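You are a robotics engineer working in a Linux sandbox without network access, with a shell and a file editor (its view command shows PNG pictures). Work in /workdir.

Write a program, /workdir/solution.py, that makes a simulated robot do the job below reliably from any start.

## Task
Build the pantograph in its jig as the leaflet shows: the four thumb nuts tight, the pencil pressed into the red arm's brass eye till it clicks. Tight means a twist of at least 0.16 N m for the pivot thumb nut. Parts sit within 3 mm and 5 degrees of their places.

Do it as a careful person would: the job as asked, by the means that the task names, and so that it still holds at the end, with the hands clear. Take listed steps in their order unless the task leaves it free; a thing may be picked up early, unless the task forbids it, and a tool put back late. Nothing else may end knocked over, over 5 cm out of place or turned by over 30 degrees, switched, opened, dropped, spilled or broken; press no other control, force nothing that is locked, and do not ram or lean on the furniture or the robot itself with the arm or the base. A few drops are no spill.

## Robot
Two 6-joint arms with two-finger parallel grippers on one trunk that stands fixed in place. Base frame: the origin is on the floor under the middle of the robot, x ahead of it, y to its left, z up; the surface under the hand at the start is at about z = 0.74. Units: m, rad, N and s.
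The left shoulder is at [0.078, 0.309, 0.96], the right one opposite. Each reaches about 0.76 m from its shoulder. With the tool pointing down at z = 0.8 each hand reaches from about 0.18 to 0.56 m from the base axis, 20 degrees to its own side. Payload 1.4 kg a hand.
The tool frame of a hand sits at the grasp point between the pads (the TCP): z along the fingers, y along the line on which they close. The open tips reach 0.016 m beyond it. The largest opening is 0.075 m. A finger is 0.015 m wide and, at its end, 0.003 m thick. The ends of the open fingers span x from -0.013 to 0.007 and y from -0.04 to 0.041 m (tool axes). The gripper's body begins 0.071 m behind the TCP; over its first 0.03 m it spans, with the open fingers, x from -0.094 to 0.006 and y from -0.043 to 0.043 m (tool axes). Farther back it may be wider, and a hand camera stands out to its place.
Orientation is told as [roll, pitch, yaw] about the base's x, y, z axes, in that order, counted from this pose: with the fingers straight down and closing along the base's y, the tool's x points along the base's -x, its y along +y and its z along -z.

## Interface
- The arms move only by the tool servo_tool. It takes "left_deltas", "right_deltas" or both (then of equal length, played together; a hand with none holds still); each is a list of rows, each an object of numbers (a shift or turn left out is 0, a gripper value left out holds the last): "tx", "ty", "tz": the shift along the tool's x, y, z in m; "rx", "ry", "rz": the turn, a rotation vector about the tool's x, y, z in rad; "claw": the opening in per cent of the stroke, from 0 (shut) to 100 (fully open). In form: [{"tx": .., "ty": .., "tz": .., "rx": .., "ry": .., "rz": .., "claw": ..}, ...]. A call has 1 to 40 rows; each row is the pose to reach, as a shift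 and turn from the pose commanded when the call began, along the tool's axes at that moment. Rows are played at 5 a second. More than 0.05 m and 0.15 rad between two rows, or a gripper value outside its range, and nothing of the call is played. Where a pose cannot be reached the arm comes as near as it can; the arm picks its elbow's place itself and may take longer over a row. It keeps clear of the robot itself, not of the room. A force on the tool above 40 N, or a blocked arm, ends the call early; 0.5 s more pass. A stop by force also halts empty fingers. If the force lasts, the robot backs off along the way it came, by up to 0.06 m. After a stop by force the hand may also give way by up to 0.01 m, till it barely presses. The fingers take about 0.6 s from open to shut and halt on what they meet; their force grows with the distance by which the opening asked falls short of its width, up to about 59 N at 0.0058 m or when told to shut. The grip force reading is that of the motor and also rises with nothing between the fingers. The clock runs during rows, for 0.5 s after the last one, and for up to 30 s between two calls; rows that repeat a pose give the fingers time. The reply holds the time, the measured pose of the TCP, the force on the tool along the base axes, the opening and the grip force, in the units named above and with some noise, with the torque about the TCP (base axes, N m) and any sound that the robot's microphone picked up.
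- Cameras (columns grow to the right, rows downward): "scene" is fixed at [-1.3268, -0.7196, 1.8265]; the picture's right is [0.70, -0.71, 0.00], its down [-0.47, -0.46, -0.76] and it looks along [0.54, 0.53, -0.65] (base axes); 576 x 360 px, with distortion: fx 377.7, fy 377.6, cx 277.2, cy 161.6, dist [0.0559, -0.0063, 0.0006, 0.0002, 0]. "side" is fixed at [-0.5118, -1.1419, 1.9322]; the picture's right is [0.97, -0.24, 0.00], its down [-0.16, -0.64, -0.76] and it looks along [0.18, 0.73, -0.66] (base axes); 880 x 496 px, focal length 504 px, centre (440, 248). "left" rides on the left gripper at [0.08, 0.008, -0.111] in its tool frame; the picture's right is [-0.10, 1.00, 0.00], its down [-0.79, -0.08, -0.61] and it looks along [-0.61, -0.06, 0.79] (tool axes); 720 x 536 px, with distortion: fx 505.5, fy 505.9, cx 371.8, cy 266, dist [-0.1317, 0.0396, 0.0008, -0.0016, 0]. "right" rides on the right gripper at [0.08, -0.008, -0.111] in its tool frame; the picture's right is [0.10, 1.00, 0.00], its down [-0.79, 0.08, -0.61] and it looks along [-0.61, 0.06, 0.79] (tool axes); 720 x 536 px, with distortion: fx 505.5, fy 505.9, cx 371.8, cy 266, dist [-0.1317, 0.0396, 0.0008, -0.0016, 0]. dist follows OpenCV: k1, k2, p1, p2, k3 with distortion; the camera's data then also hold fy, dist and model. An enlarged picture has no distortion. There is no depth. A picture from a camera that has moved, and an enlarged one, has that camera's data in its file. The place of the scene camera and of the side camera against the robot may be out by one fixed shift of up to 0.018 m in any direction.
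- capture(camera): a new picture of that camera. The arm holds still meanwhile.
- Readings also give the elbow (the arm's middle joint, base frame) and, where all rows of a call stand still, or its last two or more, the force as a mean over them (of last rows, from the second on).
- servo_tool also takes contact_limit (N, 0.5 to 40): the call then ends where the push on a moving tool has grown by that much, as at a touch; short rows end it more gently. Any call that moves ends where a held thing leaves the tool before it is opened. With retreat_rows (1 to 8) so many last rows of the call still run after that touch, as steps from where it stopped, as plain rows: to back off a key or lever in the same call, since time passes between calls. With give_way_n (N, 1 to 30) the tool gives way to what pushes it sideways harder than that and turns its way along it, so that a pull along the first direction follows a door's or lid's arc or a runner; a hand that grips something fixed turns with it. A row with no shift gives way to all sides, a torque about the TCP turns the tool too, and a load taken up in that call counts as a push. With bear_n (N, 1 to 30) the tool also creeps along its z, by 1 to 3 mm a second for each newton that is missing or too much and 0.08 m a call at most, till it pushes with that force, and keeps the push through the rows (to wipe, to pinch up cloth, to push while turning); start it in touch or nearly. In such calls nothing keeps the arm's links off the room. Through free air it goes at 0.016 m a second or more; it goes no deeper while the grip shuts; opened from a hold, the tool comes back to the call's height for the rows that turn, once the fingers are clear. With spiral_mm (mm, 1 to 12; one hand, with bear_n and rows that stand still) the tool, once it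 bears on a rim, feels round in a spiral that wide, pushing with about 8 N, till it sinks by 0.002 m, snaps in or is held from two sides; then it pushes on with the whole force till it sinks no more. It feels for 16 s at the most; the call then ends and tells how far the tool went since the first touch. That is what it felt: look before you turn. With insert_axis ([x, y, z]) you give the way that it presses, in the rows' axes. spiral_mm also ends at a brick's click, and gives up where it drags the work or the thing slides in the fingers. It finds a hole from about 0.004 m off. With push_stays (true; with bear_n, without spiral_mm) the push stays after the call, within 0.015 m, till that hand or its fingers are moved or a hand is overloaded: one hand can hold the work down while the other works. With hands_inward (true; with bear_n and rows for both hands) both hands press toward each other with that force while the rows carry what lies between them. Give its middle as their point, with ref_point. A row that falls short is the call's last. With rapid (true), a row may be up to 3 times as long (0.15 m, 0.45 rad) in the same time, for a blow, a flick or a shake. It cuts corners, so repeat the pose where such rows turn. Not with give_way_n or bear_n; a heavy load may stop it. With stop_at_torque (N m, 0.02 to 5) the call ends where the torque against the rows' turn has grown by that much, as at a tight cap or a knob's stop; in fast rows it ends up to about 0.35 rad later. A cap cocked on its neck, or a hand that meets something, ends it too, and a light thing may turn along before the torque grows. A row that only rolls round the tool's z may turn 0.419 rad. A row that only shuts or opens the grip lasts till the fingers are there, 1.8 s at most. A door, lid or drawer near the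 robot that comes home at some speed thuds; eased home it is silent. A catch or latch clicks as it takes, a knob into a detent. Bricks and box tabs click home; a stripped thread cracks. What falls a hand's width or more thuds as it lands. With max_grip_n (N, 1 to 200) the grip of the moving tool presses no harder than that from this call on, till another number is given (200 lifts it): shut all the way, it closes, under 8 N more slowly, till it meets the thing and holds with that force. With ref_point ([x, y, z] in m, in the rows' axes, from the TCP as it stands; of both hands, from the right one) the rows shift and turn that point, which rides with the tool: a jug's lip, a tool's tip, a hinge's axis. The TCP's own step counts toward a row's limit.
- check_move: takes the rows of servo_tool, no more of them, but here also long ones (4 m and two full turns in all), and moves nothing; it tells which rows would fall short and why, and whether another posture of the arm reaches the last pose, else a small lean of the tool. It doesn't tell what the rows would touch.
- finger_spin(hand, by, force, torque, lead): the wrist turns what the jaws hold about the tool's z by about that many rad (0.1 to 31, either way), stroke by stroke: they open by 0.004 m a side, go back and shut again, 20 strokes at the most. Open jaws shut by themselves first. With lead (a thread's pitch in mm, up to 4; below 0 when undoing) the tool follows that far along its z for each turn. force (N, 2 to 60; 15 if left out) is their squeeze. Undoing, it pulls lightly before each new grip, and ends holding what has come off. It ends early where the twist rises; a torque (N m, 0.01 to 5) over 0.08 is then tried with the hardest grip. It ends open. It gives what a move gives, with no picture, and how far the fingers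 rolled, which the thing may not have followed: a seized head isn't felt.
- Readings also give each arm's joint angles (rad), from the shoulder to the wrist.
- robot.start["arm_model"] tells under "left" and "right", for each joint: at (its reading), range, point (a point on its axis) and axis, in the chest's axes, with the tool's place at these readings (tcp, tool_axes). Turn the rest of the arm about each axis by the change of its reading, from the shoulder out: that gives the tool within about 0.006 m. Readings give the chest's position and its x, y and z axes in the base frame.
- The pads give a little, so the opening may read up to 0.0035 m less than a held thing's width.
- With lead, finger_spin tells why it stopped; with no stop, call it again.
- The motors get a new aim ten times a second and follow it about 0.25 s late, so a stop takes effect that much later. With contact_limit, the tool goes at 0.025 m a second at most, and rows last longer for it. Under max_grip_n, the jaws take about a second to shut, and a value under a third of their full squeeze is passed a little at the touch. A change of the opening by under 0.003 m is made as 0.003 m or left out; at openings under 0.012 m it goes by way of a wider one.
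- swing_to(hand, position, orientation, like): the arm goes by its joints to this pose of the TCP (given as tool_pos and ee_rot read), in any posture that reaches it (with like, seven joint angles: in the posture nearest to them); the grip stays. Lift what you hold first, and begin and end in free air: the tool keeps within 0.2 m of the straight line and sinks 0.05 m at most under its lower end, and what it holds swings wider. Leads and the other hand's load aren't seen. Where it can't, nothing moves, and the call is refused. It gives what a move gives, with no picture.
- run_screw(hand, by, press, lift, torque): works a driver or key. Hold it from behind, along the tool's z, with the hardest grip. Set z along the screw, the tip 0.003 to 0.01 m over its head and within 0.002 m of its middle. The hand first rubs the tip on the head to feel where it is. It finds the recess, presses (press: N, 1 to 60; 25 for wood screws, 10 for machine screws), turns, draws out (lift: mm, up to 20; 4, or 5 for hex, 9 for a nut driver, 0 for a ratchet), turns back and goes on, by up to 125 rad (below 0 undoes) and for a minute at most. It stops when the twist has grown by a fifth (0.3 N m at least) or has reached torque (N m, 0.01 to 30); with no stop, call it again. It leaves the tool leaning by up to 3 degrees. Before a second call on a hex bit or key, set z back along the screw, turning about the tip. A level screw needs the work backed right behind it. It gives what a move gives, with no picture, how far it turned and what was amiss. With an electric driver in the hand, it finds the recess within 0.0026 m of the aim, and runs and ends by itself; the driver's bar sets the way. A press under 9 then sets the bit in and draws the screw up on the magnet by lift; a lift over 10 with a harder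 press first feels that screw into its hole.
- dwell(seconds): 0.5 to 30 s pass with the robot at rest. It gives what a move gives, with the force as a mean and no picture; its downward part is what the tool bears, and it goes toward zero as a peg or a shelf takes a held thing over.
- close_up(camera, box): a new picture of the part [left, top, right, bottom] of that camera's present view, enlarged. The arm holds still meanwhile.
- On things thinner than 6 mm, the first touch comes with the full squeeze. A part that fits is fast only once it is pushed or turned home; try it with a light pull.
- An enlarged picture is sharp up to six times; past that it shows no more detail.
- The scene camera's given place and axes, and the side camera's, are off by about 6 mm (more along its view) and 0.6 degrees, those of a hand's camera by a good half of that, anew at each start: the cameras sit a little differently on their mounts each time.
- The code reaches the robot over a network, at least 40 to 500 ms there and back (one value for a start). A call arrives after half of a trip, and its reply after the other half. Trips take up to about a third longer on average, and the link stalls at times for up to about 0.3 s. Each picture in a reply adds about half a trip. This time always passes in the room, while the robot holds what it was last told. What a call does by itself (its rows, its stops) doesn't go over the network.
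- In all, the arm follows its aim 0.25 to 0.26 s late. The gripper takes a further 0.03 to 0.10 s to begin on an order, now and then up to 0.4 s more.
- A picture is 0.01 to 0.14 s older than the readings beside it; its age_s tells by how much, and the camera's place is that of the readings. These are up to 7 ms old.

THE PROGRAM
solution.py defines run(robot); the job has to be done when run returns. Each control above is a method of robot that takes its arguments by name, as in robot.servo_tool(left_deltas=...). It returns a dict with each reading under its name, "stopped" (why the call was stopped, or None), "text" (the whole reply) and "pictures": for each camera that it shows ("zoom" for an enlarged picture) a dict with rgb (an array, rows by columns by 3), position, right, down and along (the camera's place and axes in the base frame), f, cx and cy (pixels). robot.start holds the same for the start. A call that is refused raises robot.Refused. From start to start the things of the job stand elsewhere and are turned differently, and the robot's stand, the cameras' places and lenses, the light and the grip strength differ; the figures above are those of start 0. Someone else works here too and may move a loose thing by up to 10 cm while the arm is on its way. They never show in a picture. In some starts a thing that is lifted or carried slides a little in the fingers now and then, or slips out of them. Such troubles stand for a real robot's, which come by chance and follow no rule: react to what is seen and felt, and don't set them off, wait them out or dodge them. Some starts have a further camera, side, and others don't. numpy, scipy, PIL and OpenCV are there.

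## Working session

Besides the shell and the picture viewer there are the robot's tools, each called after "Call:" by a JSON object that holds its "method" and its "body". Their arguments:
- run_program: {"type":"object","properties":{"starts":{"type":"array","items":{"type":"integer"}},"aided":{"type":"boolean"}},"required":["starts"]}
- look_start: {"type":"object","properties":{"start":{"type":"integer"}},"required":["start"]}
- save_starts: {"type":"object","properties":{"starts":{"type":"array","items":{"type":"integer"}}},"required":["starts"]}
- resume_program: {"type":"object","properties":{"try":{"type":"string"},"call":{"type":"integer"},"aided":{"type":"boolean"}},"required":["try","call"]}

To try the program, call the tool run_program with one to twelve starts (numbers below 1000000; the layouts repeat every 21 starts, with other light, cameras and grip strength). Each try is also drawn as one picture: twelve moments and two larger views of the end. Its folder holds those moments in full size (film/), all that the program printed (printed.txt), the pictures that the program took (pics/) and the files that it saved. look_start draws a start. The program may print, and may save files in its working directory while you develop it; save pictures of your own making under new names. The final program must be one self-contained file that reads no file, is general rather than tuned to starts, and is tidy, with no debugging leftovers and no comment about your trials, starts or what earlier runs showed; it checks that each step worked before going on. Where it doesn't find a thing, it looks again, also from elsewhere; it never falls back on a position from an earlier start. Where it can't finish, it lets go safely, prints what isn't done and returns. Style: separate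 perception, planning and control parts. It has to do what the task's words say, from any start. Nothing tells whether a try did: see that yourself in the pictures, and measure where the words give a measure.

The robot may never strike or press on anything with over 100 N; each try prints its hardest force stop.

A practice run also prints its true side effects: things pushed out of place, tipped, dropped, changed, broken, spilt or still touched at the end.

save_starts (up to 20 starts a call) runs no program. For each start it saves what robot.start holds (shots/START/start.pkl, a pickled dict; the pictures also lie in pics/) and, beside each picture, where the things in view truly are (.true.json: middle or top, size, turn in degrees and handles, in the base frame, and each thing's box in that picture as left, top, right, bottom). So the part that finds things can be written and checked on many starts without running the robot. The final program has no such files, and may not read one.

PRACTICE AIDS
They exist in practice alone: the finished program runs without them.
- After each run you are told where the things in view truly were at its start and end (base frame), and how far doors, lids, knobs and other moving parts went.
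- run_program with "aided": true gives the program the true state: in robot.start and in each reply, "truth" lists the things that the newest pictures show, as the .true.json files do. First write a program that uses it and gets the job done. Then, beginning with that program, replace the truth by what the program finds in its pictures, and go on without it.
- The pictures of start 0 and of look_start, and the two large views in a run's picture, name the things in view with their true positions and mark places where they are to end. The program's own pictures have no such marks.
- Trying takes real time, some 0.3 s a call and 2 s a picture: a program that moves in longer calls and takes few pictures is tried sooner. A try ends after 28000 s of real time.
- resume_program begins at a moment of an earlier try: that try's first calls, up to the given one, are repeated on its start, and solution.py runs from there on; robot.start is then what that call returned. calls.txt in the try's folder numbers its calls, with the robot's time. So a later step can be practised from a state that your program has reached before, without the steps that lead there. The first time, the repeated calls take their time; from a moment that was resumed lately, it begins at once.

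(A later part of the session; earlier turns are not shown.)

```bash
cd /workdir; cat src/30_vision.py src/40_parts.py src/25_robot.py
```

```text
# ----------------------------------------------------------------------------
# Perception: pictures, and the fitting of edge models to them
# ----------------------------------------------------------------------------

Fit = namedtuple("Fit", "pose information support count")


def reported_pose(data):
    u, _, vt = np.linalg.svd(np.stack([data["right"], data["down"], data["along"]], 1))
    return pose(data["position"], u @ vt)


class Picture:
    """One picture, with its lens, its camera's pose and what hides parts of it."""

    def __init__(self, data, camera):
        self.rgb, self.pose = np.asarray(data["rgb"]), camera
        self.height, self.width = self.rgb.shape[:2]
        self.f = np.array([data["f"], data.get("fy", data["f"])])
        self.centre = np.array([data["cx"], data["cy"]]) - 0.5
        self.dist = np.array(data.get("dist", np.zeros(5)), float)
        self.smooth = cv2.GaussianBlur(self.rgb.astype(np.float32), (0, 0), 0.8)
        self.hidden = np.zeros((self.height, self.width), np.uint8)
        self.blockers = []

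    @property
    def eye(self):
        return self.pose[:3, 3]

    def project(self, points):
        p = (np.asarray(points, float) - self.eye) @ self.pose[:3, :3]
        xy = p[..., :2] / np.maximum(p[..., 2:], 1e-3)
        x, y = xy[..., 0], xy[..., 1]
        r2 = np.minimum(x * x + y * y, 1.5)
        k1, k2, p1, p2, k3 = self.dist
        gain = 1 + r2 * (k1 + r2 * (k2 + r2 * k3))
        near = r2 < 1.5
        bent = np.stack([x * gain + near * (2 * p1 * x * y + p2 * (r2 + 2 * x * x)),
                         y * gain + near * (2 * p2 * x * y + p1 * (r2 + 2 * y * y))], -1)
        return self.centre + self.f * bent

    def rays(self, pixels):
        K = np.array([[self.f[0], 0, self.centre[0]], [0, self.f[1], self.centre[1]], [0, 0, 1]])
        xy = cv2.undistortPointsIter(np.array(pixels, float).reshape(-1, 1, 2), K, self.dist,
                                     None, None, (3, 30, 1e-8)).reshape(-1, 2)
        return unit(np.c_[xy, np.ones(len(xy))]) @ self.pose[:3, :3].T

    def on_level(self, pixels, z):
        rays = self.rays(pixels)
        return self.eye + rays * ((z - self.eye[2]) / np.minimum(rays[:, 2], -1e-3))[:, None]

    def scale(self, point):
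        """Pixels per metre at a point."""
        return self.f[0] / max((point - self.eye) @ self.pose[:3, 2], 0.02)

    def shows(self, pixels, border=2):
        at = np.round(np.clip(pixels, -9, 9999)).astype(int)
        u, v = at[..., 0], at[..., 1]
        inside = (u >= border) & (v >= border) & (u < self.width - border) & (v < self.height - border)
        return inside & (self.hidden[np.clip(v, 0, self.height - 1), np.clip(u, 0, self.width - 1)] == 0)

    def sees(self, points):
        seen = self.shows(self.project(points))
        for solid in self.blockers:
            seen &= ~solid.hides(points, self.eye, -0.0003)
        return seen

    def sample(self, image, pixels):
        at = np.asarray(pixels, np.float32).reshape(len(pixels), -1, 2)
        found = cv2.remap(image, at[..., 0], at[..., 1], cv2.INTER_LINEAR, borderMode=cv2.BORDER_REPLICATE)
        return found.reshape(np.shape(pixels)[:-1] + image.shape[2:])

    def colours(self, pixels):
        return self.sample(self.smooth, pixels)

    def paint(self, mask, points, grow=0):
        """Fills the convex outline of some points in a mask."""
        ahead = (points - self.eye) @ self.pose[:3, 2] > 0.005
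        if ahead.sum() >= 3:
            outline = cv2.convexHull(np.clip(self.project(points[ahead]), -4000, 4000).astype(np.float32))
            outline = np.round(outline * 4).astype(np.int32)
            cv2.fillConvexPoly(mask, outline, 1, shift=2)
            if grow >= 1:
                cv2.polylines(mask, [outline], True, 1, int(2 * grow), shift=2)
        return mask

    def without(self, solids=(), grow=3, blockers=()):
        """A copy in which the outlines of some solids are hidden, and all that lies behind the blockers."""
        other = copy.copy(self)
        other.hidden, other.blockers = self.hidden.copy(), self.blockers + list(blockers)
        for solid in solids:
            other.paint(other.hidden, solid.corners, grow)
        return other


def seek_edges(picture, edges, T, reach):
    """Looks across each model edge for the picture's edge, up to reach pixels away."""
    edges = some(edges, picture.sees(apply(T, edges.point)))
    placed = moved(edges, T)
    at = picture.project(placed.point)
    along = unit(picture.project(placed.point + placed.tangent * 1e-4) - at)
    normal = np.c_[-along[:, 1], along[:, 0]]
    inward = picture.project(placed.point + placed.inward * 1e-4) - at
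    normal *= np.where((normal * inward).sum(1) < 0, -1, 1)[:, None]
    keep = picture.shows(at + 2 * normal) & picture.shows(at - 2 * normal)
    if not keep.any():
        return np.zeros((0, 3)), np.zeros((0, 2)), np.zeros((0, 2)), np.zeros(0)
    at, normal, along, colour = at[keep], normal[keep], along[keep], edges.colour[keep]
    steps = np.arange(-reach - 2, reach + 2.01, 0.5)
    track = at[:, None] + normal[:, None] * steps[:, None]
    values = sum(picture.colours(track + k * along[:, None]) for k in (-1, 0, 1)) / 3
    slope = np.gradient(values, 0.5, axis=1) / np.sqrt(values.mean(2, keepdims=True) + 10)
    strength = np.where(colour.any(1)[:, None], np.einsum("nsc,nc->ns", slope, colour), np.linalg.norm(slope, axis=2))
    strength *= picture.shows(track, 0)
    peak = np.zeros(strength.shape, bool)
    peak[:, 2:-2] = (strength[:, 2:-2] >= strength[:, 1:-3]) & (strength[:, 2:-2] > strength[:, 3:-1])
    merit = np.sqrt(np.maximum(strength, 0)) * peak * np.exp(-0.6 * (steps / reach) ** 2)
    best, rows = merit.argmax(1), np.arange(len(at))
    top = strength[rows, best] * peak[rows, best]
    mass = np.maximum(strength - 0.6 * top[:, None], 0) * (abs(steps - steps[best, None]) <= 1.5)
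    offset = (mass * steps).sum(1) / (mass.sum(1) + 1e-9)
    return edges.point[keep], at + normal * offset[:, None], normal, np.clip((top - 0.15) / 0.35, 0, 1)


def fit_edges(views, T, covariance, reaches, prior=None, noise=0.5, swell=0.0001):
    """Fits one pose to views: pairs of a picture and a model that maps the eye to its visible edges.

    All edges may seem to lie too far in or out together, by about swell.
    """
    prior = T if prior is None else prior
    stiffness = np.linalg.inv(covariance)
    information, support, count = np.zeros((6, 6)), 0.0, 0
    for reach in reaches:
        found = [seek_edges(picture, model(apply(inv(T), picture.eye)), T, reach) for picture, model in views]
        count = sum(len(f[0]) for f in found)
        if count < 6:
            return Fit(prior, np.zeros((6, 6)), 0.0, count)
        for tolerance in (0.6, 0.35, 0.25):
            rows, misses, weights, swellings = [], [], [], []
            for (picture, _), (points, pixels, normal, weight) in zip(views, found):
                at = picture.project(apply(T, points) + np.vstack([0 * X, T[:3, :3].T * 1e-5])[:, None])
                slope = ((at[1:] - at[0]) * normal).sum(2).T / 1e-5
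                rows.append(np.c_[slope, np.cross(points, slope)])
                misses.append(((pixels - at[0]) * normal).sum(1))
                weights.append(weight)
                swellings.append(np.linalg.norm(slope, axis=1) * swell)
            J, miss, weight, swelling = map(np.concatenate, (rows, misses, weights, swellings))
            limit = max(reach * tolerance, 0.5)
            trust = weight / (1 + (miss / limit) ** 2) ** 2 / max(noise, reach / 4) ** 2
            shared = trust * swelling
            weighted = J.T * trust - np.outer(J.T @ shared, shared) / (1 + shared @ swelling)
            information = weighted @ J
            step = np.linalg.solve(information + stiffness, weighted @ miss - stiffness @ to_twist(inv(prior) @ T))
            T = T @ from_twist(step)
        support = float(np.mean((weight > 0.3) & (abs(miss - J @ step) < max(1.0, reach / 3))))
    return Fit(T, information, support, count)


def narrowing(first, last=2):
    """Search reaches from first down to last pixels."""
    last = float(np.clip(last, 2, 20))
    first = float(np.clip(first, last, 50))
    return [int(round(r)) for r in np.geomspace(first, last, 2 + int(np.log(first / last) / 0.45))]

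# ----------------------------------------------------------------------------
# Perception: finding loose things by their colours and outlines
# ----------------------------------------------------------------------------

# Limits on the logarithms of a pixel's light, red, blue (each over green) and cyan (blue over red),
# all against the table's. A material may have several sets of limits.
MATERIALS = {
    "black": ({"light": (-9, -0.25), "red": (0.09, 0.38), "blue": (-0.05, 0.4)},
              {"light": (-9, -0.62), "red": (0.01, 0.54), "blue": (-0.22, 0.4), "cyan": (-9, 0.08)}),
    "white": ({"light": (-0.4, 9), "red": (0.1, 0.37), "blue": (-0.04, 0.4)},),
    "steel": ({"light": (-0.6, 9), "red": (0.08, 0.38), "blue": (-0.05, 0.4)},),
    "teal": ({"light": (-9, 0.3), "cyan": (0.075, 0.7), "red": (-0.7, 0.05), "blue": (-0.06, 0.28)},),
    "blue": ({"red": (-0.9, 0.12), "blue": (0.28, 9)},),
    "red": ({"red": (0.6, 9), "blue": (-0.09, 0.4)},),
    "yellow": ({"light": (0, 9), "red": (0.08, 0.5), "blue": (-9, -0.24)},),
    "gold": ({"red": (0.1, 1.0), "blue": (-9, -0.45)}, {"red": (0.08, 0.42), "blue": (-9, -0.27)}),
    "brown": ({"light": (-9, 0.2), "red": (0.47, 0.85), "blue": (-0.55, -0.08)},),
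    "wood": ({"light": (-0.4, 9), "red": (0.15, 0.52), "blue": (-0.27, -0.04)},),
    "table": ({"light": (-0.7, 9), "red": (-0.08, 0.09), "blue": (-0.14, 0.14), "cyan": (-0.2, 0.1)},),
}
USUAL_TABLE = np.array([115, 148, 125])
Finding = namedtuple("Finding", "kind pose score")
Match = namedtuple("Match", "gain cover pose")


def table_colour(picture):
    colours = picture.smooth[::4, ::4][picture.hidden[::4, ::4] == 0]
    red, green, blue = colours.T
    table = colours[(green > 1.1 * red) & (green > 1.02 * blue) & (blue > 0.85 * red) & (green > 50)]
    return np.median(table, 0) if len(table) > 600 else None


class Materials(dict):
    """For each material, how well each pixel fits it: from 0 to 1, and 0 where hidden."""

    def __init__(self, picture, table):
        red, green, blue = np.log((picture.smooth + 4) / (table + 4)).astype(np.float32).transpose(2, 0, 1)
        glare = np.clip((picture.smooth[..., 1] - 215) / 40, 0, 1)
        self.channels = {"light": green, "red": red - green, "blue": (blue - green) * (1 + 0.7 * glare), "cyan": blue - red}
        self.visible = (picture.hidden == 0).astype(np.float32)

    def __missing__(self, stuff):
        fits = [np.minimum.reduce([np.minimum(self.channels[name] - low, high - self.channels[name])
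                                   / (0.25 if name == "light" else 0.06) for name, (low, high) in limits.items()])
                for limits in MATERIALS[stuff]]
        self[stuff] = np.clip(0.5 + np.maximum.reduce(fits), 0, 1) * self.visible
        return self[stuff]


def window(image, low, high):
    """A part of an image, with zeros beyond its border."""
    return cv2.warpAffine(image, np.array([[1.0, 0, -low[0]], [0, 1, -low[1]]]), tuple(map(int, high - low)),
                          flags=cv2.INTER_NEAREST)


def match_outline(picture, materials, shape, T, reach=0):
    """How well a shape covers its materials, at the best shift within reach pixels, and its pose there."""
    pieces = [(piece.stuff, piece.solid.at(T)) for piece in shape.pieces if piece.solid]
    middle = pieces[0][1].middle
    rim = int(np.clip(0.004 * picture.scale(middle), 3, 14))
    at = np.clip(picture.project(apply(T, shape.corners)), -300, 1000)
    low, high = at.min(0).astype(int) - rim - 1, at.max(0).astype(int) + rim + 2
    labels = np.zeros((high - low)[::-1], np.uint8)
    stuffs = list(dict.fromkeys(stuff for stuff, _ in pieces))
    for stuff, solid in sorted(pieces, key=lambda piece: -norm(piece[1].middle - picture.eye)):
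        outline = cv2.convexHull(((picture.project(solid.corners) - low) * 4).round().astype(np.int32))
        cv2.fillConvexPoly(labels, outline, 1 + stuffs.index(stuff), shift=2)
    gain = 0
    ground = np.maximum(*(window(materials[stuff], low - reach, high + reach) for stuff in ("table", "wood")))
    for label, stuff in enumerate(stuffs, 1):
        inside = (labels == label).astype(np.float32)
        around = cv2.dilate(inside, np.ones((2 * rim + 1, 2 * rim + 1), np.uint8)) * (labels == 0)
        image = window(materials[stuff], low - reach, high + reach)
        gain += (cv2.matchTemplate(image, inside - 0.4 * around, cv2.TM_CCORR)
                 - 0.5 * cv2.matchTemplate(ground * (1 - image), inside, cv2.TM_CCORR))
    _, best, _, place = cv2.minMaxLoc(gain)
    point = picture.on_level(picture.project(middle) + place - reach, middle[2])[0]
    return Match(best, best / (1 + np.count_nonzero(labels)), shifted(T, point - middle))


def surrounded(picture, materials, centre, radius, stuff):
    """The share of a material on a visible circle of pixels."""
    pixels = centre + radius * ring_edges(0, 1, 48).point[:, :2]
    shown = picture.shows(pixels)
    return picture.sample(materials[stuff], pixels)[shown].sum() / max(shown.sum(), 20)


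@functools.cache
def resting_poses(kind):
    """The ways in which a thing may rest on a floor at z = 0, with its main piece over the origin."""
    steps = np.arange(24) * np.pi / 12
    turns = [rz(a) for a in steps[:{"thumb nut": 1, "pencil": 0, "post holder": 12}.get(kind, 6)]]
    tilts = {"pivot post": (1.57, 1.05), "tracer post": (1.57, 1.05), "anchor block": (1.57,), "pencil": (1.75, 1.35)}
    turns += [rz(a) @ ry(tilt) for a in steps for tilt in tilts.get(kind, ())]
    shape = SHAPES[kind]
    return [pose(-R @ shape.solids[0].middle * (1, 1, 0) - Z * (shape.corners @ R[2]).min(), R) for R in turns]


def in_own_axes(T, shift, turn, about):
    """The covariance of T's twist, from deviations in the base's axes at one of its points."""
    carry = adjoint(inv(T) @ pose(apply(T, about)))
    return carry @ spread(shift, turn) @ carry.T


def refine(picture, shape, T, reach, rise=0.0004, tilt=0.03):
    covariance = in_own_axes(T, (0.01, 0.01, rise), (tilt, tilt, 0.2), shape.solids[0].middle)
    return fit_edges([(picture, shape.edges)], T, covariance, narrowing(reach, 3 * shape.roughness * picture.scale(T[:3, 3])))


def blobs(mask):
    mask = cv2.morphologyEx(mask.astype(np.uint8), cv2.MORPH_OPEN, np.ones((3, 3), np.uint8))
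    count, labels, stats, centres = cv2.connectedComponentsWithStats(mask)
    return [(labels == k, stats[k], centres[k]) for k in np.argsort(-stats[:, 4])[:40] if k and stats[k, 4] > 40]


def rate(picture, materials, kind, fit):
    """How much a fitted pose explains, and how far it can be believed."""
    shape = SHAPES[kind]
    shown = picture.shows(picture.project(apply(fit.pose, shape.corners))).mean()
    rare = 0.3 < fit.pose[2, 2] < 0.9 or (kind == "anchor block" and fit.pose[2, 2] < 0.9)
    match = match_outline(picture, materials, shape, fit.pose, 1)
    return (match.gain * (0.5 + fit.support) * (0.85 if rare else 1),
            Finding(kind, fit.pose, min(0.6 * match.cover + 0.4 * fit.support * shown, 0.25 + fit.support)))


def best_pose(picture, materials, kind, pixel, floor, reach):
    """Tries all ways of resting for a thing whose main piece shows near a pixel."""
    shape, matches = SHAPES[kind], []
    for rest in resting_poses(kind):
        point = picture.on_level(pixel, floor + apply(rest, shape.solids[0].middle)[2])[0]
        matches.append(match_outline(picture, materials, shape, shifted(rest, (*point[:2], floor)), reach))
    matches.sort(key=lambda match: -match.gain)
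    if matches[0].cover < 0.3:
        return None
    tried = matches[:2]
    for tilted in (lambda T: T[2, 2] > 0.9, lambda T: abs(T[2, 2]) < 0.3):
        tried += [m for m in matches[2:] if tilted(m.pose) and m.gain > 0.75 * matches[0].gain][:1]
    scale = picture.scale(matches[0].pose[:3, 3])
    fits = [refine(picture, shape, m.pose, max(3, 0.0025 * scale), tilt=0.02 if m.pose[2, 2] > 0.9 else 0.08) for m in tried]
    return max((rate(picture, materials, kind, fit) for fit in fits), key=lambda rated: rated[0])[1]


def find_compact(picture, materials, kind, floor_at, known=()):
    """Finds things of a kind that is about as long as wide. floor_at maps a pixel to the floor under it."""
    shape, found = SHAPES[kind], []
    main = shape.solids[0]
    explained = np.zeros_like(picture.hidden)
    for solid in known:
        picture.paint(explained, solid.corners, 2)
    for _ in range(3):
        before = len(found)
        for _, (_, _, width, height, area), centre in blobs((materials[shape.pieces[0].stuff] > 0.5) & (explained == 0)):
            floor, ground = floor_at(centre)
            size = picture.scale(picture.on_level(centre, floor)[0]) * main.radius
            if not 0.4 < area / size ** 2 < 9 or max(width, height) > 8 * size:
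                continue
            ground = "brown" if kind == "pencil in stand" else ground
            if ground is None or surrounded(picture, materials, centre, max(width, height) / 2 + 0.3 * size, ground) < 0.2:
                continue
            reach = int(max(0.5 * size, max(width, height) / 2 - 0.5 * size))
            finding = best_pose(picture, materials, kind, centre, floor, reach)
            if finding and finding.score > 0.6:
                found.append(finding)
                picture.paint(explained, apply(finding.pose, shape.corners), 3)
        if len(found) == before:
            break
    return found


def find_bars(picture, materials, kind, top):
    """Finds the arms of a kind whose top faces lie about at a given height."""
    shape, found = SHAPES[kind], []
    stuff, half = materials[shape.pieces[0].stuff], shape.pieces[0].half[0]
    for mask, _, _ in blobs(stuff > 0.5)[:4]:
        points = picture.on_level(np.argwhere(mask)[::7, ::-1], top - 0.001)
        middle = np.median(points, 0)
        for _ in range(3):
            _, sizes, axes = np.linalg.svd(points - points.mean(0), full_matrices=False)
            aside = abs((points - middle) @ axes[1])
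            points, middle = points[aside <= max(0.013, np.median(aside))], points.mean(0)
        length, width = sizes[:2] / np.sqrt(len(points))
        if length < 0.014 or not 0.003 < width < 0.009:
            continue
        axis = -axes[0] * np.sign(axes[0, 0])
        along = np.arange(-0.35, 0.35, 0.002)
        pixels = picture.project(middle + axis * along[:, None, None] + axes[1] * np.array([-0.0055, 0.0055])[:, None])
        profile = (2 * picture.sample(stuff, pixels).max(1) - 1) * picture.shows(pixels).all(1)
        apart = abs(along - along[:, None])
        score = (np.where(apart < half, 1, -1.0 * (apart < half + 0.02)) * profile).sum(1)
        best = score.argmax()
        if (score > score[best] - 1.5).sum() > 8 or score[best] < 22:
            continue
        T = pose((middle + axis * along[best]) * (1, 1, 0) + Z * (top - ARM_THICKNESS), rz(heading(axis)))
        fit = refine(picture, shape, T, 0.003 * picture.scale(middle), tilt=0.01)
        if fit.support > 0.7:
            T = fit.pose
            if kind == "pencil arm":
                ends = apply(T, [[(side * PITCH, y, ARM_THICKNESS) for y in (-0.006, 0.006)] for side in (1, -1)])
                red = (2 * picture.sample(stuff, picture.project(ends)).mean(1) - 1) * picture.shows(picture.project(ends)).all(1)
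                T = T @ pose(R=rz(np.pi * (red[0] > red[1] + 0.5)))
            found.append(Finding(kind, T, fit.support * min(1.0, 0.5 + score[best] * 0.0006 / half)))
    return found


def find_things(picture, materials, floor_at, kinds, ignored=()):
    """Finds things of some kinds. Large ones come first, as their colours also fit smaller ones."""
    found = []
    for kind in BARS + ("post holder", "pencil in stand", "anchor block", "tracer post", "pivot post", "thumb nut", "pencil"):
        if kind in kinds or kind == "anchor arm":
            known = [solid for finding in found for solid in SHAPES[finding.kind].at(finding.pose)
                     if finding.kind != "post holder"] + list(ignored)
            found += (find_bars(picture, materials, kind, REST_TOP + ARM_THICKNESS) if kind in BARS
                      else find_compact(picture, materials, kind, floor_at, known))
    return found
# ----------------------------------------------------------------------------
# The robot: its gripper's shape and its arms' kinematics
# ----------------------------------------------------------------------------

STROKE = 0.075
FINGER_PIECES = [np.array(points) / 1000 for points in (
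    [(7.3, 0, 12.8), (7.3, 2.2, 12.8), (-7, 0, 15), (-7, 3, 15), (7.5, 0, -16), (7.5, 7, -16),
     (-31, 0, -16), (-31, 6, -16)],
    [(7.5, 0, -16), (7.5, 7, -16), (-31, 0, -16), (-31, 6, -16), (8, 0, -71), (8, 24, -71), (8, 24, -55),
     (-66, 0, -50), (-66, 8, -50), (-94, 0, -66), (-94, 12, -66)])]
FINGER_SOLIDS = {side: [Solid(piece * (1, side, 1)) for piece in FINGER_PIECES] for side in (-1, 1)}
PALM = Solid(box_corners((-0.096, -0.048, -0.105), (0.010, 0.048, -0.068)))
RAIL = Solid(box_corners((-0.02, -0.075, -0.09), (0.011, 0.075, -0.066)))
WRIST = Solid(box_corners((-0.085, -0.04, -0.21), (-0.005, 0.04, -0.105)))
CAMERA_BODY = Solid(box_corners((-0.016, -0.02, -0.022), (0.008, 0.02, 0.003))).at(pose((0.08, 0, -0.111), ry(-0.657)))
HAND_OUTLINE = np.vstack([skin(PALM, 0.03), skin(RAIL, 0.03), skin(WRIST, 0.04), skin(CAMERA_BODY, 0.03),
                          box_corners((0, -0.045, -0.03), (0, 0.045, 0.015))])

HARD_RANGE = np.array([[-2.58, 3.01], [-1.53, 2.05], [0.45, 3.05], [-1.53, 1.53], [0.04, 3.1], [-2.05, 2.05]])
JOINT_RANGE = HARD_RANGE + np.outer([0.03, 0.05, 0.15, 0.04, 0.04, 0.04], [1, -1])
LINKS = np.array([(0.02, 0, 0), (0, 0, 0.264), (-0.06, 0, 0.245), (0, 0, 0.074), (0, 0, 0), (0.044, 0, 0.1663)])
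LINK_MASSES = ((1, 1.4, (0, 0, 0.13)), (2, 1.0, (-0.05, 0, 0.12)), (3, 0.45, (0, 0, 0.05)),
               (4, 0.4, (0, 0, 0)), (5, 0.8, (0, 0, 0.07)))


def fingers(opening):
    return [solid.at(pose(Y * side * opening / 2)) for side in (-1, 1) for solid in FINGER_SOLIDS[side]]


def finger_edges(opening):
    """The fingers' outer front edges and their ends, in the tool's frame."""
    parts = []
    for side in (-1, 1):
        tip, knee, bend, root = (np.array([(7.25, 1.57, 12.8), (7.3, 6.8, -16.4), (7.5, 7.2, -16.4), (7.55, 23.3, -54.9)])
                                 / 1000 + Y * opening / 2) * (1, side, 1)
        parts += [line_edges(tip, knee, -side * Y, 14, DARK, 0.08), line_edges(bend, root, -side * Y, 14, DARK, 0.12),
                  line_edges(tip, tip - side * Y * 0.002, -Z, 3, DARK, 0.3)]
    return join(parts)


def tool_turn(yaw, lean):
    """Fingers down, then leaning ahead by lean with the camera behind and low, then turned by yaw."""
    return rz(yaw) @ ry(-lean) @ DOWN


class Chain:
    """An arm's six joints, as the motors' readings have them."""

    def __init__(self, side, shoulder):
        self.side, self.shoulder = side, np.array(shoulder, float)
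        self.axes = np.array([Z * side, Y, Y, Y, X * side, Z * side])

    def frames(self, q):
        s, T, frames = self.side, pose(self.shoulder), []
        for R, link in zip((rz(s * q[0]), ry(q[1]), ry(q[2]), ry(q[3]), rx(s * (q[4] - np.pi / 2)), rz(s * q[5])), LINKS):
            frames.append(pose(T[:3, 3], T[:3, :3] @ R))
            T = pose(apply(frames[-1], link), frames[-1][:3, :3])
        return np.array(frames + [T])

    def tool(self, q):
        return self.frames(q)[6]

    def jacobian(self, q, point=(0, 0, 0)):
        """How a point of the tool shifts and turns with each joint, in the base's axes."""
        frames = self.frames(q)
        axes = np.einsum("jab,jb->ja", frames[:6, :3, :3], self.axes)
        return np.vstack([np.cross(axes, apply(frames[6], point) - frames[:6, :3, 3]).T, axes.T])

    def weight(self, q):
        """The torque of the arm's own weight on each joint."""
        frames = self.frames(q)
        axes = np.einsum("jab,jb->ja", frames[:6, :3, :3], self.axes)
        torque = np.zeros(6)
        for link, mass, centre in LINK_MASSES:
            arm = apply(frames[link], centre) - frames[:6, :3, 3]
            torque += 9.81 * mass * (arm[:, 0] * axes[:, 1] - arm[:, 1] * axes[:, 0]) * (np.arange(6) <= link)
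        return torque

    def body_room(self, q):
        """How far the hand is from the plate and the foot on which the arm stands."""
        x, y, z = (apply(self.tool(q), HAND_OUTLINE) - self.shoulder).T
        plate = np.maximum.reduce([x - 0.12, -self.side * y - 0.148, abs(z + 0.1265) - 0.0075])
        return min(plate.min(), np.maximum(np.hypot(x, y) - 0.05, z - 0.051).min())

    def joints(self, T):
        """Joint angles for tool poses. A pose out of reach gives a straight elbow."""
        R = T[..., :3, :3]
        wrist = T[..., :3, 3] - R @ LINKS[5] - self.shoulder
        azimuth = np.arctan2(wrist[..., 1], wrist[..., 0])
        c, s = np.cos(azimuth)[..., None], np.sin(azimuth)[..., None]
        out, across, up = c * R[..., 0, :] + s * R[..., 1, :], c * R[..., 1, :] - s * R[..., 0, :], R[..., 2, :]
        pitch = np.arctan2(out[..., 2], up[..., 2]) % (2 * np.pi)
        c, s = np.cos(pitch)[..., None], np.sin(pitch)[..., None]
        first, last = c * out - s * up, s * out + c * up
        roll, spin = np.arctan2(-across[..., 2], last[..., 2]), np.arctan2(-first[..., 1], first[..., 0])
        r = np.hypot(wrist[..., 0], wrist[..., 1]) - LINKS[0, 0] - LINKS[3, 2] * np.sin(pitch)
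        z = wrist[..., 2] - LINKS[3, 2] * np.cos(pitch)
        upper, lower = LINKS[1, 2], norm(LINKS[2])
        bend = np.arccos(np.clip((r * r + z * z - upper ** 2 - lower ** 2) / (2 * upper * lower), -1, 1))
        shoulder = np.arctan2(r, z) - np.arctan2(lower * np.sin(bend), upper + lower * np.cos(bend))
        elbow = bend + np.arctan2(-LINKS[2, 0], LINKS[2, 2])
        return np.stack([self.side * azimuth, shoulder, elbow, pitch - shoulder - elbow,
                         self.side * roll + np.pi / 2, self.side * spin], -1)


def joint_room(q):
    """How far the joints are from their nearest limit."""
    return np.minimum(q - JOINT_RANGE[:, 0], JOINT_RANGE[:, 1] - q).min(-1)
```

```bash
cd /workdir; cat src/45_calibration.py src/10_geometry.py src/35_jig.py; cat dev/h.py
```

```text
# ----------------------------------------------------------------------------
# Perception: where a hand truly is. A Kalman filter learns from the pictures how each
# arm differs from its readings.
# ----------------------------------------------------------------------------

PLAY = np.array([3.7, 1, 1, 1, 2, 1.4]) / 1000
WORK_POINT = np.array([0.42, 0, 0.8])


class Calibration:
    """Joint offsets, flex under weight, gear play, base and camera poses, and a local remainder."""
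    OFFSET, FLEX, SLACK, BASE, CAMERA, LOCAL = (slice(6 * k, 6 * k + 6) for k in range(6))
    LOCAL_SPREAD = spread(0.0015, 0.0025)

    def __init__(self, chain, mount):
        self.chain, self.mount = chain, mount
        self.x = np.zeros(36)
        self.x[self.FLEX] = np.array([0, 0.6, 0.3, 3, 3, 0]) / 1000
        self.x[self.SLACK] = np.array([3.7, 0.9, 0, 0, 2, 1.4]) / 1000
        self.P = np.diag(np.r_[15, 25, 25, 55, 40, 55, 0.1, 0.6, 1.5, 4, 4, 0.1, 0.8, 0.5, 0.5, 0.7, 0.7, 0.5,
                               40, 40, 8, 7, 7, 50, 3, 3, 3, 6, 6, 6, np.zeros(6)] ** 2) / 1e6
        self.P[self.LOCAL, self.LOCAL] = self.LOCAL_SPREAD
        self.last = self.last_fix = None

    def base(self, x):
        return pose(WORK_POINT) @ from_twist(x[self.BASE]) @ pose(-WORK_POINT)

    def tool(self, q, slack, x=None, weight=None):
        x = self.x if x is None else x
        weight = self.chain.weight(q) if weight is None else weight
        T = self.base(x) @ self.chain.tool(q + x[self.OFFSET] + x[self.FLEX] * weight + x[self.SLACK] * slack)
        return pose(T[:3, 3] + x[self.LOCAL][:3], rot(x[self.LOCAL][3:]) @ T[:3, :3])

    def camera(self, q, slack, x=None, weight=None):
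        x = self.x if x is None else x
        return self.tool(q, slack, x, weight) @ self.mount @ from_twist(x[self.CAMERA])

    def motors(self, T):
        """The readings at which the tool stands at T, with the gear play centred; T may hold many poses."""
        x, T = self.x, np.array(T)
        T[..., :3, 3] -= x[self.LOCAL][:3]
        T[..., :3, :3] = rot(-x[self.LOCAL][3:]) @ T[..., :3, :3]
        q = self.chain.joints(inv(self.base(x)) @ T) - x[self.OFFSET]
        if q.ndim > 1:
            return q - x[self.FLEX] * (0, 10, 5.5, 0.4, 0, 0)
        return q - x[self.FLEX] * self.chain.weight(q - x[self.FLEX] * self.chain.weight(q))

    def drift(self, q):
        """Forgets the local remainder by as much as the hand has moved."""
        T = self.chain.tool(q)
        step = to_twist(inv(T if self.last is None else self.last) @ T)
        keep = np.exp(-0.03 - (norm(step[:3]) + 0.15 * norm(step[3:])) / 0.4)
        self.last = T
        scale = np.ones(36)
        scale[self.LOCAL] = keep
        self.x, self.P = self.x * scale, self.P * np.outer(scale, scale)
        self.P[self.LOCAL, self.LOCAL] += (1 - keep ** 2) * self.LOCAL_SPREAD

    def sensitivity(self, q, slack, body):
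        """How a body's apparent pose, in its own axes, changes with each parameter."""
        weight = self.chain.weight(q)
        seen = inv(self.camera(q, slack, self.x, weight)) @ body
        columns = [inv(body) @ self.camera(q, slack, self.x + 1e-6 * d, weight) @ seen for d in np.eye(36)]
        return -1e6 * np.array([(T[0, 3], T[1, 3], T[2, 3], T[2, 1], T[0, 2], T[1, 0]) for T in columns]).T

    def doubt(self, H):
        return H @ self.P @ H.T

    def learn(self, H, covariance, miss, information):
        """Takes in a fit that was made with the prior covariance and ended miss away from the prior."""
        stiffness = np.linalg.inv(covariance)
        gain = self.P @ H.T @ stiffness
        self.x = self.x + gain @ miss
        self.P = self.P - gain @ (covariance - np.linalg.inv(stiffness + information)) @ gain.T
        self.P = (self.P + self.P.T) / 2

    def observe(self, H, miss, noise):
        gain = self.P @ H.T @ np.linalg.inv(self.doubt(H) + noise)
        self.x, self.P = self.x + gain @ miss, self.P - gain @ H @ self.P
        self.P = (self.P + self.P.T) / 2
import contextlib
import copy
import functools
import itertools
from collections import Counter, namedtuple

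import cv2
import numpy as np
from scipy.spatial import ConvexHull
from scipy.spatial.transform import Rotation

# ----------------------------------------------------------------------------
# Geometry. Poses are 4 x 4 matrices, twists are (shift, turn) in a pose's own axes.
# ----------------------------------------------------------------------------

X, Y, Z = np.eye(3)
DOWN = np.diag([-1.0, 1.0, -1.0])


def unit(v):
    v = np.asarray(v, float)
    return v / (np.linalg.norm(v, axis=-1, keepdims=True) + 1e-12)


def norm(v):
    return float(np.linalg.norm(v))


def wrap(angle, period=2 * np.pi):
    return (angle + period / 2) % period - period / 2


def rot(vector):
    return cv2.Rodrigues(np.asarray(vector, float))[0]


def rotvec(R):
    return Rotation.from_matrix(R).as_rotvec()


def rx(a):
    c, s = np.cos(a), np.sin(a)
    return np.array([[1, 0, 0], [0, c, -s], [0, s, c]])


def ry(a):
    c, s = np.cos(a), np.sin(a)
    return np.array([[c, 0, s], [0, 1, 0], [-s, 0, c]])


def rz(a):
    c, s = np.cos(a), np.sin(a)
    return np.array([[c, -s, 0], [s, c, 0], [0, 0, 1]])


def pose(t=(0, 0, 0), R=None):
    T = np.eye(4)
    T[:3, 3] = t
    if R is not None:
        T[:3, :3] = R
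    return T


def inv(T):
    return pose(-T[:3, :3].T @ T[:3, 3], T[:3, :3].T)


def apply(T, points):
    return np.asarray(points, float) @ T[:3, :3].T + T[:3, 3]


def shifted(T, shift):
    return pose(T[:3, 3] + shift, T[:3, :3])


def turned(T, vector, about):
    """T turned by a rotation vector about a point, both in the outer frame."""
    R = rot(vector)
    return pose(about + R @ (T[:3, 3] - about), R @ T[:3, :3])


def between(start, end, share):
    turn = rotvec(end[:3, :3] @ start[:3, :3].T)
    return pose(start[:3, 3] + (end - start)[:3, 3] * share, rot(turn * share) @ start[:3, :3])


def from_twist(twist):
    return pose(twist[:3], rot(twist[3:]))


def to_twist(T):
    return np.r_[T[:3, 3], rotvec(T[:3, :3])]


def adjoint(T):
    """Carries twists from T's own axes to the outer frame."""
    R = T[:3, :3]
    return np.block([[R, np.cross(T[:3, 3], R.T).T], [np.zeros((3, 3)), R]])


def spread(shift, turn):
    """Covariance of a twist from its standard deviations."""
    return np.diag(np.r_[np.ones(3) * shift, np.ones(3) * turn] ** 2)


def heading(v):
    return float(np.arctan2(v[1], v[0]))


def level(angle):
    return np.array([np.cos(angle), np.sin(angle), 0.0])


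def angle_between(a, b):
    return float(np.arccos(np.clip(unit(a) @ unit(b), -1, 1)))


def box_corners(low, high):
    return np.array(list(itertools.product(*zip(low, high))), float)


class Solid:
    """A convex body, as its corners and its faces: inside, normals @ point < offsets."""

    def __init__(self, corners):
        self.corners = np.array(corners, float)
        planes = np.unique(np.round(ConvexHull(self.corners).equations, 7), axis=0)
        self.normals, self.offsets = planes[:, :3], -planes[:, 3]
        self.middle = self.corners.mean(0)
        self.radius = np.linalg.norm(self.corners - self.middle, axis=1).max()

    def at(self, T):
        other = object.__new__(Solid)
        other.corners, other.middle, other.radius = apply(T, self.corners), apply(T, self.middle), self.radius
        other.normals = self.normals @ T[:3, :3].T
        other.offsets = self.offsets + other.normals @ T[:3, 3]
        return other

    def distance(self, points):
        """How far points lie outside at least; negative inside."""
        return (points @ self.normals.T - self.offsets).max(-1)

    def hides(self, points, eye, grow=0.0):
        """Whether the body lies between each point and the eye."""
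        room = self.offsets + grow - points @ self.normals.T
        rate = (eye - points) @ self.normals.T
        share = room / np.where(abs(rate) < 1e-12, 1e-12, rate)
        enter = np.where(rate <= -1e-12, share, 0).max(-1)
        leave = np.where(rate > -1e-12, share, 1).min(-1)
        return enter < leave

WOOD = (1, 0.3, 0)


def jig_edges(taken=()):
    parts = [line_edges(a, b, BOARD.mean(0) - (a + b) / 2, int(norm(b - a) / 0.009), WOOD, 0.02)
             for a, b in zip(BOARD, np.roll(BOARD, -1, 0))]
    parts += [outline_edges(square(SEAT[s], 0.0184), 6, DARK) for s in POST_SEATS if s not in taken]
    parts += [ring_edges(screw, 0.005, 12, DARK) for screw in SCREWS]
    parts.append(ring_edges(SEAT["pencil"], 0.0058, 14, DARK))
    if "anchor" not in taken:
        parts.append(outline_edges(square(SEAT["anchor"], 0.0325), 8, DARK))
    return join(parts)


def dark_spots(picture):
    """Pixels of small dark spots that lie in light wood."""
    red = picture.smooth[..., 0]
    around = cv2.morphologyEx(red, cv2.MORPH_CLOSE, np.ones((45, 45), np.uint8))
    count, labels, stats, centres = cv2.connectedComponentsWithStats((red < 0.76 * around).astype(np.uint8))
    spots = []
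    for (_, _, w, h, area), centre in zip(stats[1:], centres[1:]):
        place = picture.on_level(centre, TABLE + JIG_THICKNESS)[0]
        size = area / picture.scale(place) ** 2
        if not 1.5e-5 < size < 1.5e-3 or max(w, h) > 3.5 * min(w, h):
            continue
        a = np.arange(16) * np.pi / 8
        ring = picture.colours(centre + (0.8 * np.array([w, h]) + 3) * np.c_[np.cos(a), np.sin(a)])
        wood = (ring[:, 0] > 1.15 * ring[:, 2]) & (ring[:, 1] > 0.68 * ring[:, 0]) & (ring[:, 0] > ring[:, 1])
        if wood.mean() > 0.55:
            spots.append(centre)
    return np.array(spots).reshape(-1, 2)


def detect_jig(picture):
    """Finds the jig without a guess: its pose as this picture's camera pose has it, or None."""
    spots = dark_spots(picture)
    if len(spots) < 3:
        return None
    marks = np.vstack([list(SEAT.values()), SCREWS])
    seen = picture.on_level(spots, TABLE + JIG_THICKNESS) @ [1, 1j, 0]
    known = marks @ [1, 1j, 0]
    guesses = {}
    for i, j in itertools.combinations(range(len(seen)), 2):
        for k, m in itertools.permutations(range(len(known)), 2):
            turn = (seen[j] - seen[i]) / (known[m] - known[k])
            if abs(abs(turn) - 1) > 0.22 or abs(np.angle(turn)) > 0.9:
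                continue
            gaps = abs(seen[:, None] - (seen[i] + (known - known[k]) * turn))
            pairs = tuple((int(s), n) for n, s in enumerate(gaps.argmin(0)) if gaps[s, n] < 0.018)
            if len(pairs) >= 3:
                origin = seen[i] - known[k] * turn
                guesses[pairs] = pose((origin.real, origin.imag, TABLE + JIG_THICKNESS), rz(np.angle(turn)))
    edges, best = jig_edges(), None
    for pairs in sorted(guesses, key=len, reverse=True)[:10]:
        T, (s, n) = guesses[pairs], np.array(pairs).T
        for _ in range(4):
            at = picture.project(apply(T, marks[n]))
            J = np.stack([(picture.project(apply(T @ from_twist(d * 1e-5), marks[n])) - at).ravel() / 1e-5
                          for d in np.eye(6)], 1)
            miss = spots[s] - at
            trust = np.repeat(1 / (9 + 0.2 * (miss ** 2).sum(1)), 2)
            stiffness = np.linalg.inv(spread(0.04, 0.06))
            T = T @ from_twist(np.linalg.solve(J.T @ (J * trust[:, None]) + stiffness, J.T @ (trust * miss.ravel())
                                               - stiffness @ to_twist(inv(guesses[pairs]) @ T)))
        fit = fit_edges([(picture, lambda eye: edges)], T, spread(0.03, 0.08), (12, 8, 5, 3, 2))
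        if fit.support > 0.6 and fit.count > 60 and (best is None or fit.support > best.support):
            best = fit
        if best and best.support > 0.85:
            break
    return best

import sys; sys.path.insert(0,'/workdir/dev')
sys.dont_write_bytecode=True
import panto
from panto import *
import traceback
exec(open('/workdir/dev/dbg.py').read())
class Spy:
    def __init__(s,robot,n=0):
        s.r=robot; s.n=n; s.npic=0; s.start=robot.start; s.Refused=robot.Refused; s.log=[]; s.clock=0; s.truth=robot.start.get('truth')
    def __getattr__(s,name):
        if name.startswith('__'): raise AttributeError(name)
        f=getattr(s.r,name)
        def call(**kw):
            r=f(**kw); s.n+=1; s.npic+=name in('capture','close_up')
            s.clock=r.get('clock',s.clock); s.truth=r.get('truth',s.truth)
            s.log.append((s.n,name,kw,{k:v for k,v in r.items() if k!='pictures'}))
            return r
        return call
def checkpoint(w,label):
    spy=w.arms[0].robot
    for a in w.arms: a.robot=None
    pickle.dump((spy.n,w),open(f'ck_{label}.pkl','wb'))
    for a in w.arms: a.robot=spy
    print(f'[ck {label} call {spy.n} t={spy.clock:.0f}]')
def restore(robot,path):
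    n,w=pickle.load(open(path,'rb'))
    spy=Spy(robot,n)
    for a in w.arms: a.robot=spy; a.__dict__.setdefault('clicked',False); a.__dict__.setdefault('in_step',True)
    return spy,w
def savelog(spy): pickle.dump(spy.log,open('log.pkl','wb'))
def mm(v): return np.round(np.array(v)*1000,1)
def describe(T):
    return f'{mm(T[:3,3])} yaw {np.degrees(heading(T[:3,0])):.0f} tilt {np.degrees(np.arccos(np.clip(T[2,2],-1,1))):.1f}'
def tooldesc(T):
    return f'{mm(T[:3,3])} lean {np.degrees(np.arccos(np.clip(-T[2,2],-1,1))):.0f} yaw {np.degrees(heading(T[:3,1]))-90:.0f}'
def seat_pose(S,name): return S.jig@pose(SEAT[name]-Z*JIG_THICKNESS)
def near_truth(spy,kind,p):
    ts=[t for t in (spy.truth or []) if kind in t['name']]
    return min(ts,key=lambda t:norm(np.array(t['centre'])-p)) if ts else None
def tr(spy,kind,p):
    t=near_truth(spy,kind,p)
    return t and (t['centre'],t['yaw'],t['tilt'],t['foot_top_z'])
def extra(r):
    return ' | '.join(l for l in r['text'].split('\n') if not any(l.startswith(k) for k in('left_','right_','chest','clock','right joints','left joints','stops so far')))
def choose(w,kind,goal):
    ms=[(plan_move(w.scene,w.arms,t,goal),t) for t in w.scene.loose(kind)]
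    ms=[x for x in ms if x[0]]
    return min(ms,key=lambda x:x[0].cost)
def say(step,t,m):
    print(step.name,m.arm.name,'final' if m.final else 'RELAY',round(m.cost,1),m.grasp.width,tooldesc(t.pose@m.grasp.tool),'->',tooldesc(m.goal@m.grasp.tool))
def heldpic(arm):
    tp=tool_picture(arm,arm.last_picture); return draw(tp,[(shown(tp,arm.held.shape,arm.hold),(0,0,255))])
def seenpic(w,arm,t):
    p=w.scene.view(arm,arm.last_picture); return draw(p,[(shown(p,t.shape,t.pose),(0,0,255))])
def small(ims,n,name,k=0.5): montage([cv2.resize(i,None,fx=k,fy=k,interpolation=cv2.INTER_AREA) for i in ims],n,name)
def get(w,step,ims):
    for k in range(3):
        try: return get1(w,step,ims)
        except Trouble as e:
            print('TROUBLE',e)
            for a in w.arms:
                if not a.parked: a.move(shifted(a.pose,Z*0.04))
def get1(w,step,ims):
    goal=w.scene.jig@step.place
    while True:
        m,t=choose(w,step.kind,goal); w.inspect(m.arm,t,t.pose@m.grasp.tool)
        m,t=choose(w,step.kind,goal); say(step,t,m); arm=m.arm
        ex=w.examine
        def spyex(arm,t):
            try: ex(arm,t)
            finally: ims.append(seenpic(w,arm,t)); print(' seen',describe(t.pose))
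        w.examine=spyex
        try: w.pick(t,m)
        finally: del w.examine
        fit=w.carry(arm,m.goal,0.04); ims.append(heldpic(arm))
        print(' held',arm.opening,round(fit.support,2),fit.count,mm(to_twist(arm.hold@m.grasp.tool)))
        if m.final: return m,t
        w.lay_down(arm,m.goal); w.let_go(arm)
def trace(w,spy):
    """Prints what the skills do."""
    import functools
    def wrapm(cls,name,after):
        f=getattr(cls,name)
        if hasattr(f,'orig'): f=f.orig
        def g(self,*a,**k):
            r=f(self,*a,**k); after(self,r,*a); return r
        g.orig=f; setattr(cls,name,g)
    def pre(): return f'[{spy.n} {spy.clock:.0f}s]'
    wrapm(Worker,'check_hold',lambda s,fit,arm:print(pre(),'  hold',round(fit.support,2),fit.count,mm(to_twist(arm.hold@arm.grasp.tool)),arm.opening))
    def worked(arm,r,stages,point,*a):
        T=arm.load; print(pre(),'  work',mm(apply(inv(w.scene.jig),apply(T,point))),'tilt',round(np.degrees(np.arccos(np.clip(T[2,2],-1,1))),1),spy.log[-1][3][arm.name+'_contact_force'],extra(spy.log[-1][3]))
    wrapm(Arm,'work',worked)
    def ran(arm,r,*a):
        kw=spy.log[-1][2]; rep=spy.log[-1][3]
        if kw.get('max_grip_n')==TURNING_GRIP: print(pre(),'  stroke',arm.twist,arm.opening,rep[arm.name+'_contact_force'],extra(rep))
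        elif extra(rep): print(pre(),'  note',extra(rep))
    wrapm(Arm,'run',ran)
def short(T): return f'{np.round(T[:3,3]*1000).astype(int)} L{np.degrees(np.arccos(np.clip(-T[2,2],-1,1))):.0f} y{np.degrees(wrap(heading(T[:3,1])-np.pi/2)):.0f}'
def watch(job,spy,pics=True):
    """Logs what the job does, saves checkpoints and overlay pictures."""
    def pre(): return f'[{spy.n} {spy.clock:.0f}s]'
    def wrapm(cls,name,before=None,after=None):
        f=getattr(cls,name); f=getattr(f,'orig',f)
        def g(self,*a,**k):
            if before: before(self,*a)
            r=f(self,*a,**k)
            if after: after(self,r,*a)
            return r
        g.orig=f; setattr(cls,name,g)
    def wrapf(name,after):
        f=getattr(panto,name); f=getattr(f,'orig',f)
        def g(*a,**k):
            r=f(*a,**k); after(r,*a); return r
        g.orig=f; setattr(panto,name,g)
    os.makedirs('o',exist_ok=True)
    def save(tag,im): cv2.imwrite(f'o/{spy.n:04d}_{tag}.jpg',im)
    def ck(self,step):
        sb=self.setbacks; self.setbacks=None
        checkpoint(self,f'{spy.n}'); self.setbacks=sb
        print(pre(),'STEP',step.name,flush=True); savelog(spy)
    wrapm(Job,'perform',ck)
    wrapm(Job,'regroup',lambda s,step:print(pre(),'REGROUP',[(a.name,a.held and a.held.kind,a.opening) for a in s.arms if not a.parked]))
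    wrapm(Worker,'prepare',None,lambda s,r:print(pre(),'prepared',describe(s.scene.jig),[(t.kind[:8],round(t.score,2),*np.round(t.middle[:2]*100).astype(int).tolist()) for t in s.scene.things]))
    wrapm(Worker,'survey',lambda s,*a:print(pre(),'survey'))
    wrapm(Worker,'seek',lambda s,k,p,e:print(pre(),'seek',mm(p)))
    wrapm(Worker,'inspect',None,lambda s,r,arm,t,*a:None if t in r else print(pre(),' inspect: not seen',t.kind,mm(t.middle),t in s.scene.things))
    wrapm(Worker,'pick',lambda s,t,m:print(pre(),' pick',t.kind,round(t.score,2),m.arm.name,'final' if m.final else 'RELAY',round(m.cost,1),m.grasp.width,'rough'*m.grasp.rough,short(t.pose@m.grasp.tool),'->',short(m.goal@m.grasp.tool)))
    wrapm(Worker,'drag',lambda s,t,d:print(pre(),' drag',t.kind,d.arm.name,short(pressing_tool(t,d.turn)[0]),mm(d.way)))
    def measured(s,fit,pic,t,T,*a):
        print(pre(),'  measure',t.kind,round(fit.support,2),fit.count,mm(fit.pose[:3,3]-t.pose[:3,3]),describe(fit.pose))
        save('meas',draw(pic,[(shown(pic,t.shape,fit.pose),(0,0,255))]))
    wrapm(Scene,'measure',None,measured)
    def seated(s,fit,pic,t,T):
        print(pre(),'  seated',t.kind,round(fit.support,2),fit.count,mm(apply(fit.pose,t.shape.middle)-apply(T,t.shape.middle)))
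        save('seat',draw(pic,[(shown(pic,t.shape,fit.pose),(0,0,255))]))
    wrapm(Scene,'measure_seated',None,seated)
    def held(fit,arm,data):
        d=to_twist(fit.pose@arm.grasp.tool)
        print(pre(),'  hold',round(fit.support,2),fit.count,mm(d[:3]),np.round(np.degrees(d[3:]),1),arm.opening)
        tp=tool_picture(arm,data); save('hold',draw(tp,[(shown(tp,arm.held.shape,fit.pose),(0,0,255))]))
    wrapf('locate_held',held)
    def worked(arm,r,stages,point,*a):
        T=arm.load; print(pre(),'  work',mm(apply(inv(job.scene.jig),apply(T,point))),'tilt',round(np.degrees(np.arccos(np.clip(T[2,2],-1,1))),1),spy.log[-1][3][arm.name+'_contact_force'],extra(spy.log[-1][3]))
    wrapm(Arm,'work',None,worked)
    strokes=[]
    def ran(arm,r,*a):
        kw=spy.log[-1][2]; rep=spy.log[-1][3]
        if kw.get('max_grip_n')==TURNING_GRIP: strokes.append(arm.twist if arm.spans(NUT_WIDTH) else ('open',arm.opening))
        if extra(rep): print(pre(),'  note',extra(rep)[:200])
    wrapm(Arm,'run',None,ran)
    wrapf('plan_strokes',lambda p,*a:(strokes.clear(),print(pre(),' strokes',p and (p.arm.name,np.round(np.degrees(p[2:]))))))
    def tight(r,tw):
        if sys._getframe(2).f_code.co_name=='tighten' and getattr(tight,'n',-1)==len(tw): print(pre(),'  twists',strokes)
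        tight.n=len(tw)
    wrapf('is_tight',tight)
def dump_cases(job,spy):
    """Saves the state at each perception call, to be run again offline."""
    import zlib
    os.makedirs('cases',exist_ok=True)
    def put(tag,pic,**kw):
        saved=[(a.robot,a.last_picture) for a in job.arms]; sb=job.setbacks; job.setbacks=None
        for a in job.arms: a.robot=a.last_picture=None
        d=dict(kw,job=job,n=spy.n,npic=spy.npic,tag=tag,pose=pic and pic.pose,hidden=pic and pic.hidden)
        open(f'cases/{spy.n:04d}_{tag}.z','wb').write(zlib.compress(pickle.dumps(d),1))
        for a,(r,l) in zip(job.arms,saved): a.robot,a.last_picture=r,l
        job.setbacks=sb
    def hook(cls,name,f):
        g=getattr(cls,name)
        def h(*a,**k): f(*a,**k); return g(*a,**k)
        h.orig=getattr(g,'orig',g); setattr(cls,name,h)
    hook(Scene,'search',lambda s,arm,pic,kinds,*a,**k:put('search',pic,arm=arm,kinds=tuple(kinds),caller=sys._getframe(2).f_code.co_name))
    hook(Scene,'measure',lambda s,pic,t,T,*a,**k:put('measure',pic,thing=t,T=T,args=a))
    hook(Scene,'measure_seated',lambda s,pic,t,T,*a,**k:put('seated',pic,thing=t,T=T))
    hook(panto,'locate_held',lambda arm,data:put('held',None,arm=arm))
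def case(run,n,tag=''):
    import zlib,types
    f=n if isinstance(n,str) else glob.glob(f'/workdir/runs/{run}/cases/{n:04d}_{tag}*.z')[0]
    c=types.SimpleNamespace(**pickle.loads(zlib.decompress(open(f,'rb').read())))
    c.run=run; c.data=load_pic(pic_files(run)[c.npic-1]); c.scene=c.job.scene
    if c.pose is not None: c.pic=Picture(c.data,c.pose); c.pic.hidden=c.hidden
    return c
def pic_files(run): return sorted((f for f in glob.glob(f'/workdir/runs/{run}/pics/*.png') if not os.path.basename(f).startswith('000_')),key=lambda f:int(os.path.basename(f).split('_')[0]))
def load_pic(f):
    d=json.load(open(f[:-4]+'.json')); d['rgb']=cv2.imread(f)[...,::-1].copy(); return d
def play(robot,path=None,until=None,most=None):
    if most: panto.MOST_FAILURES=most
    if path:
        spy,job=restore(robot,path); job.setbacks=(Trouble,robot.Refused)
    else:
        spy=Spy(robot); job=Job(spy)
    watch(job,spy); dump_cases(job,spy)
    if until:
        ns=Job.next_step
        Job.next_step=lambda s:None if until in s.done else ns(s)
    try:
        job.build(); job.withdraw()
    except Exception:
        traceback.print_exc(file=sys.stdout)
    savelog(spy)
    out=sys.stdout
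    print(' '*6000+'RESULT',f'{spy.clock:.0f}s',dict(job.failures),'undone',[s.name for g in LEAFLET for s in g if s.name not in job.done])
```

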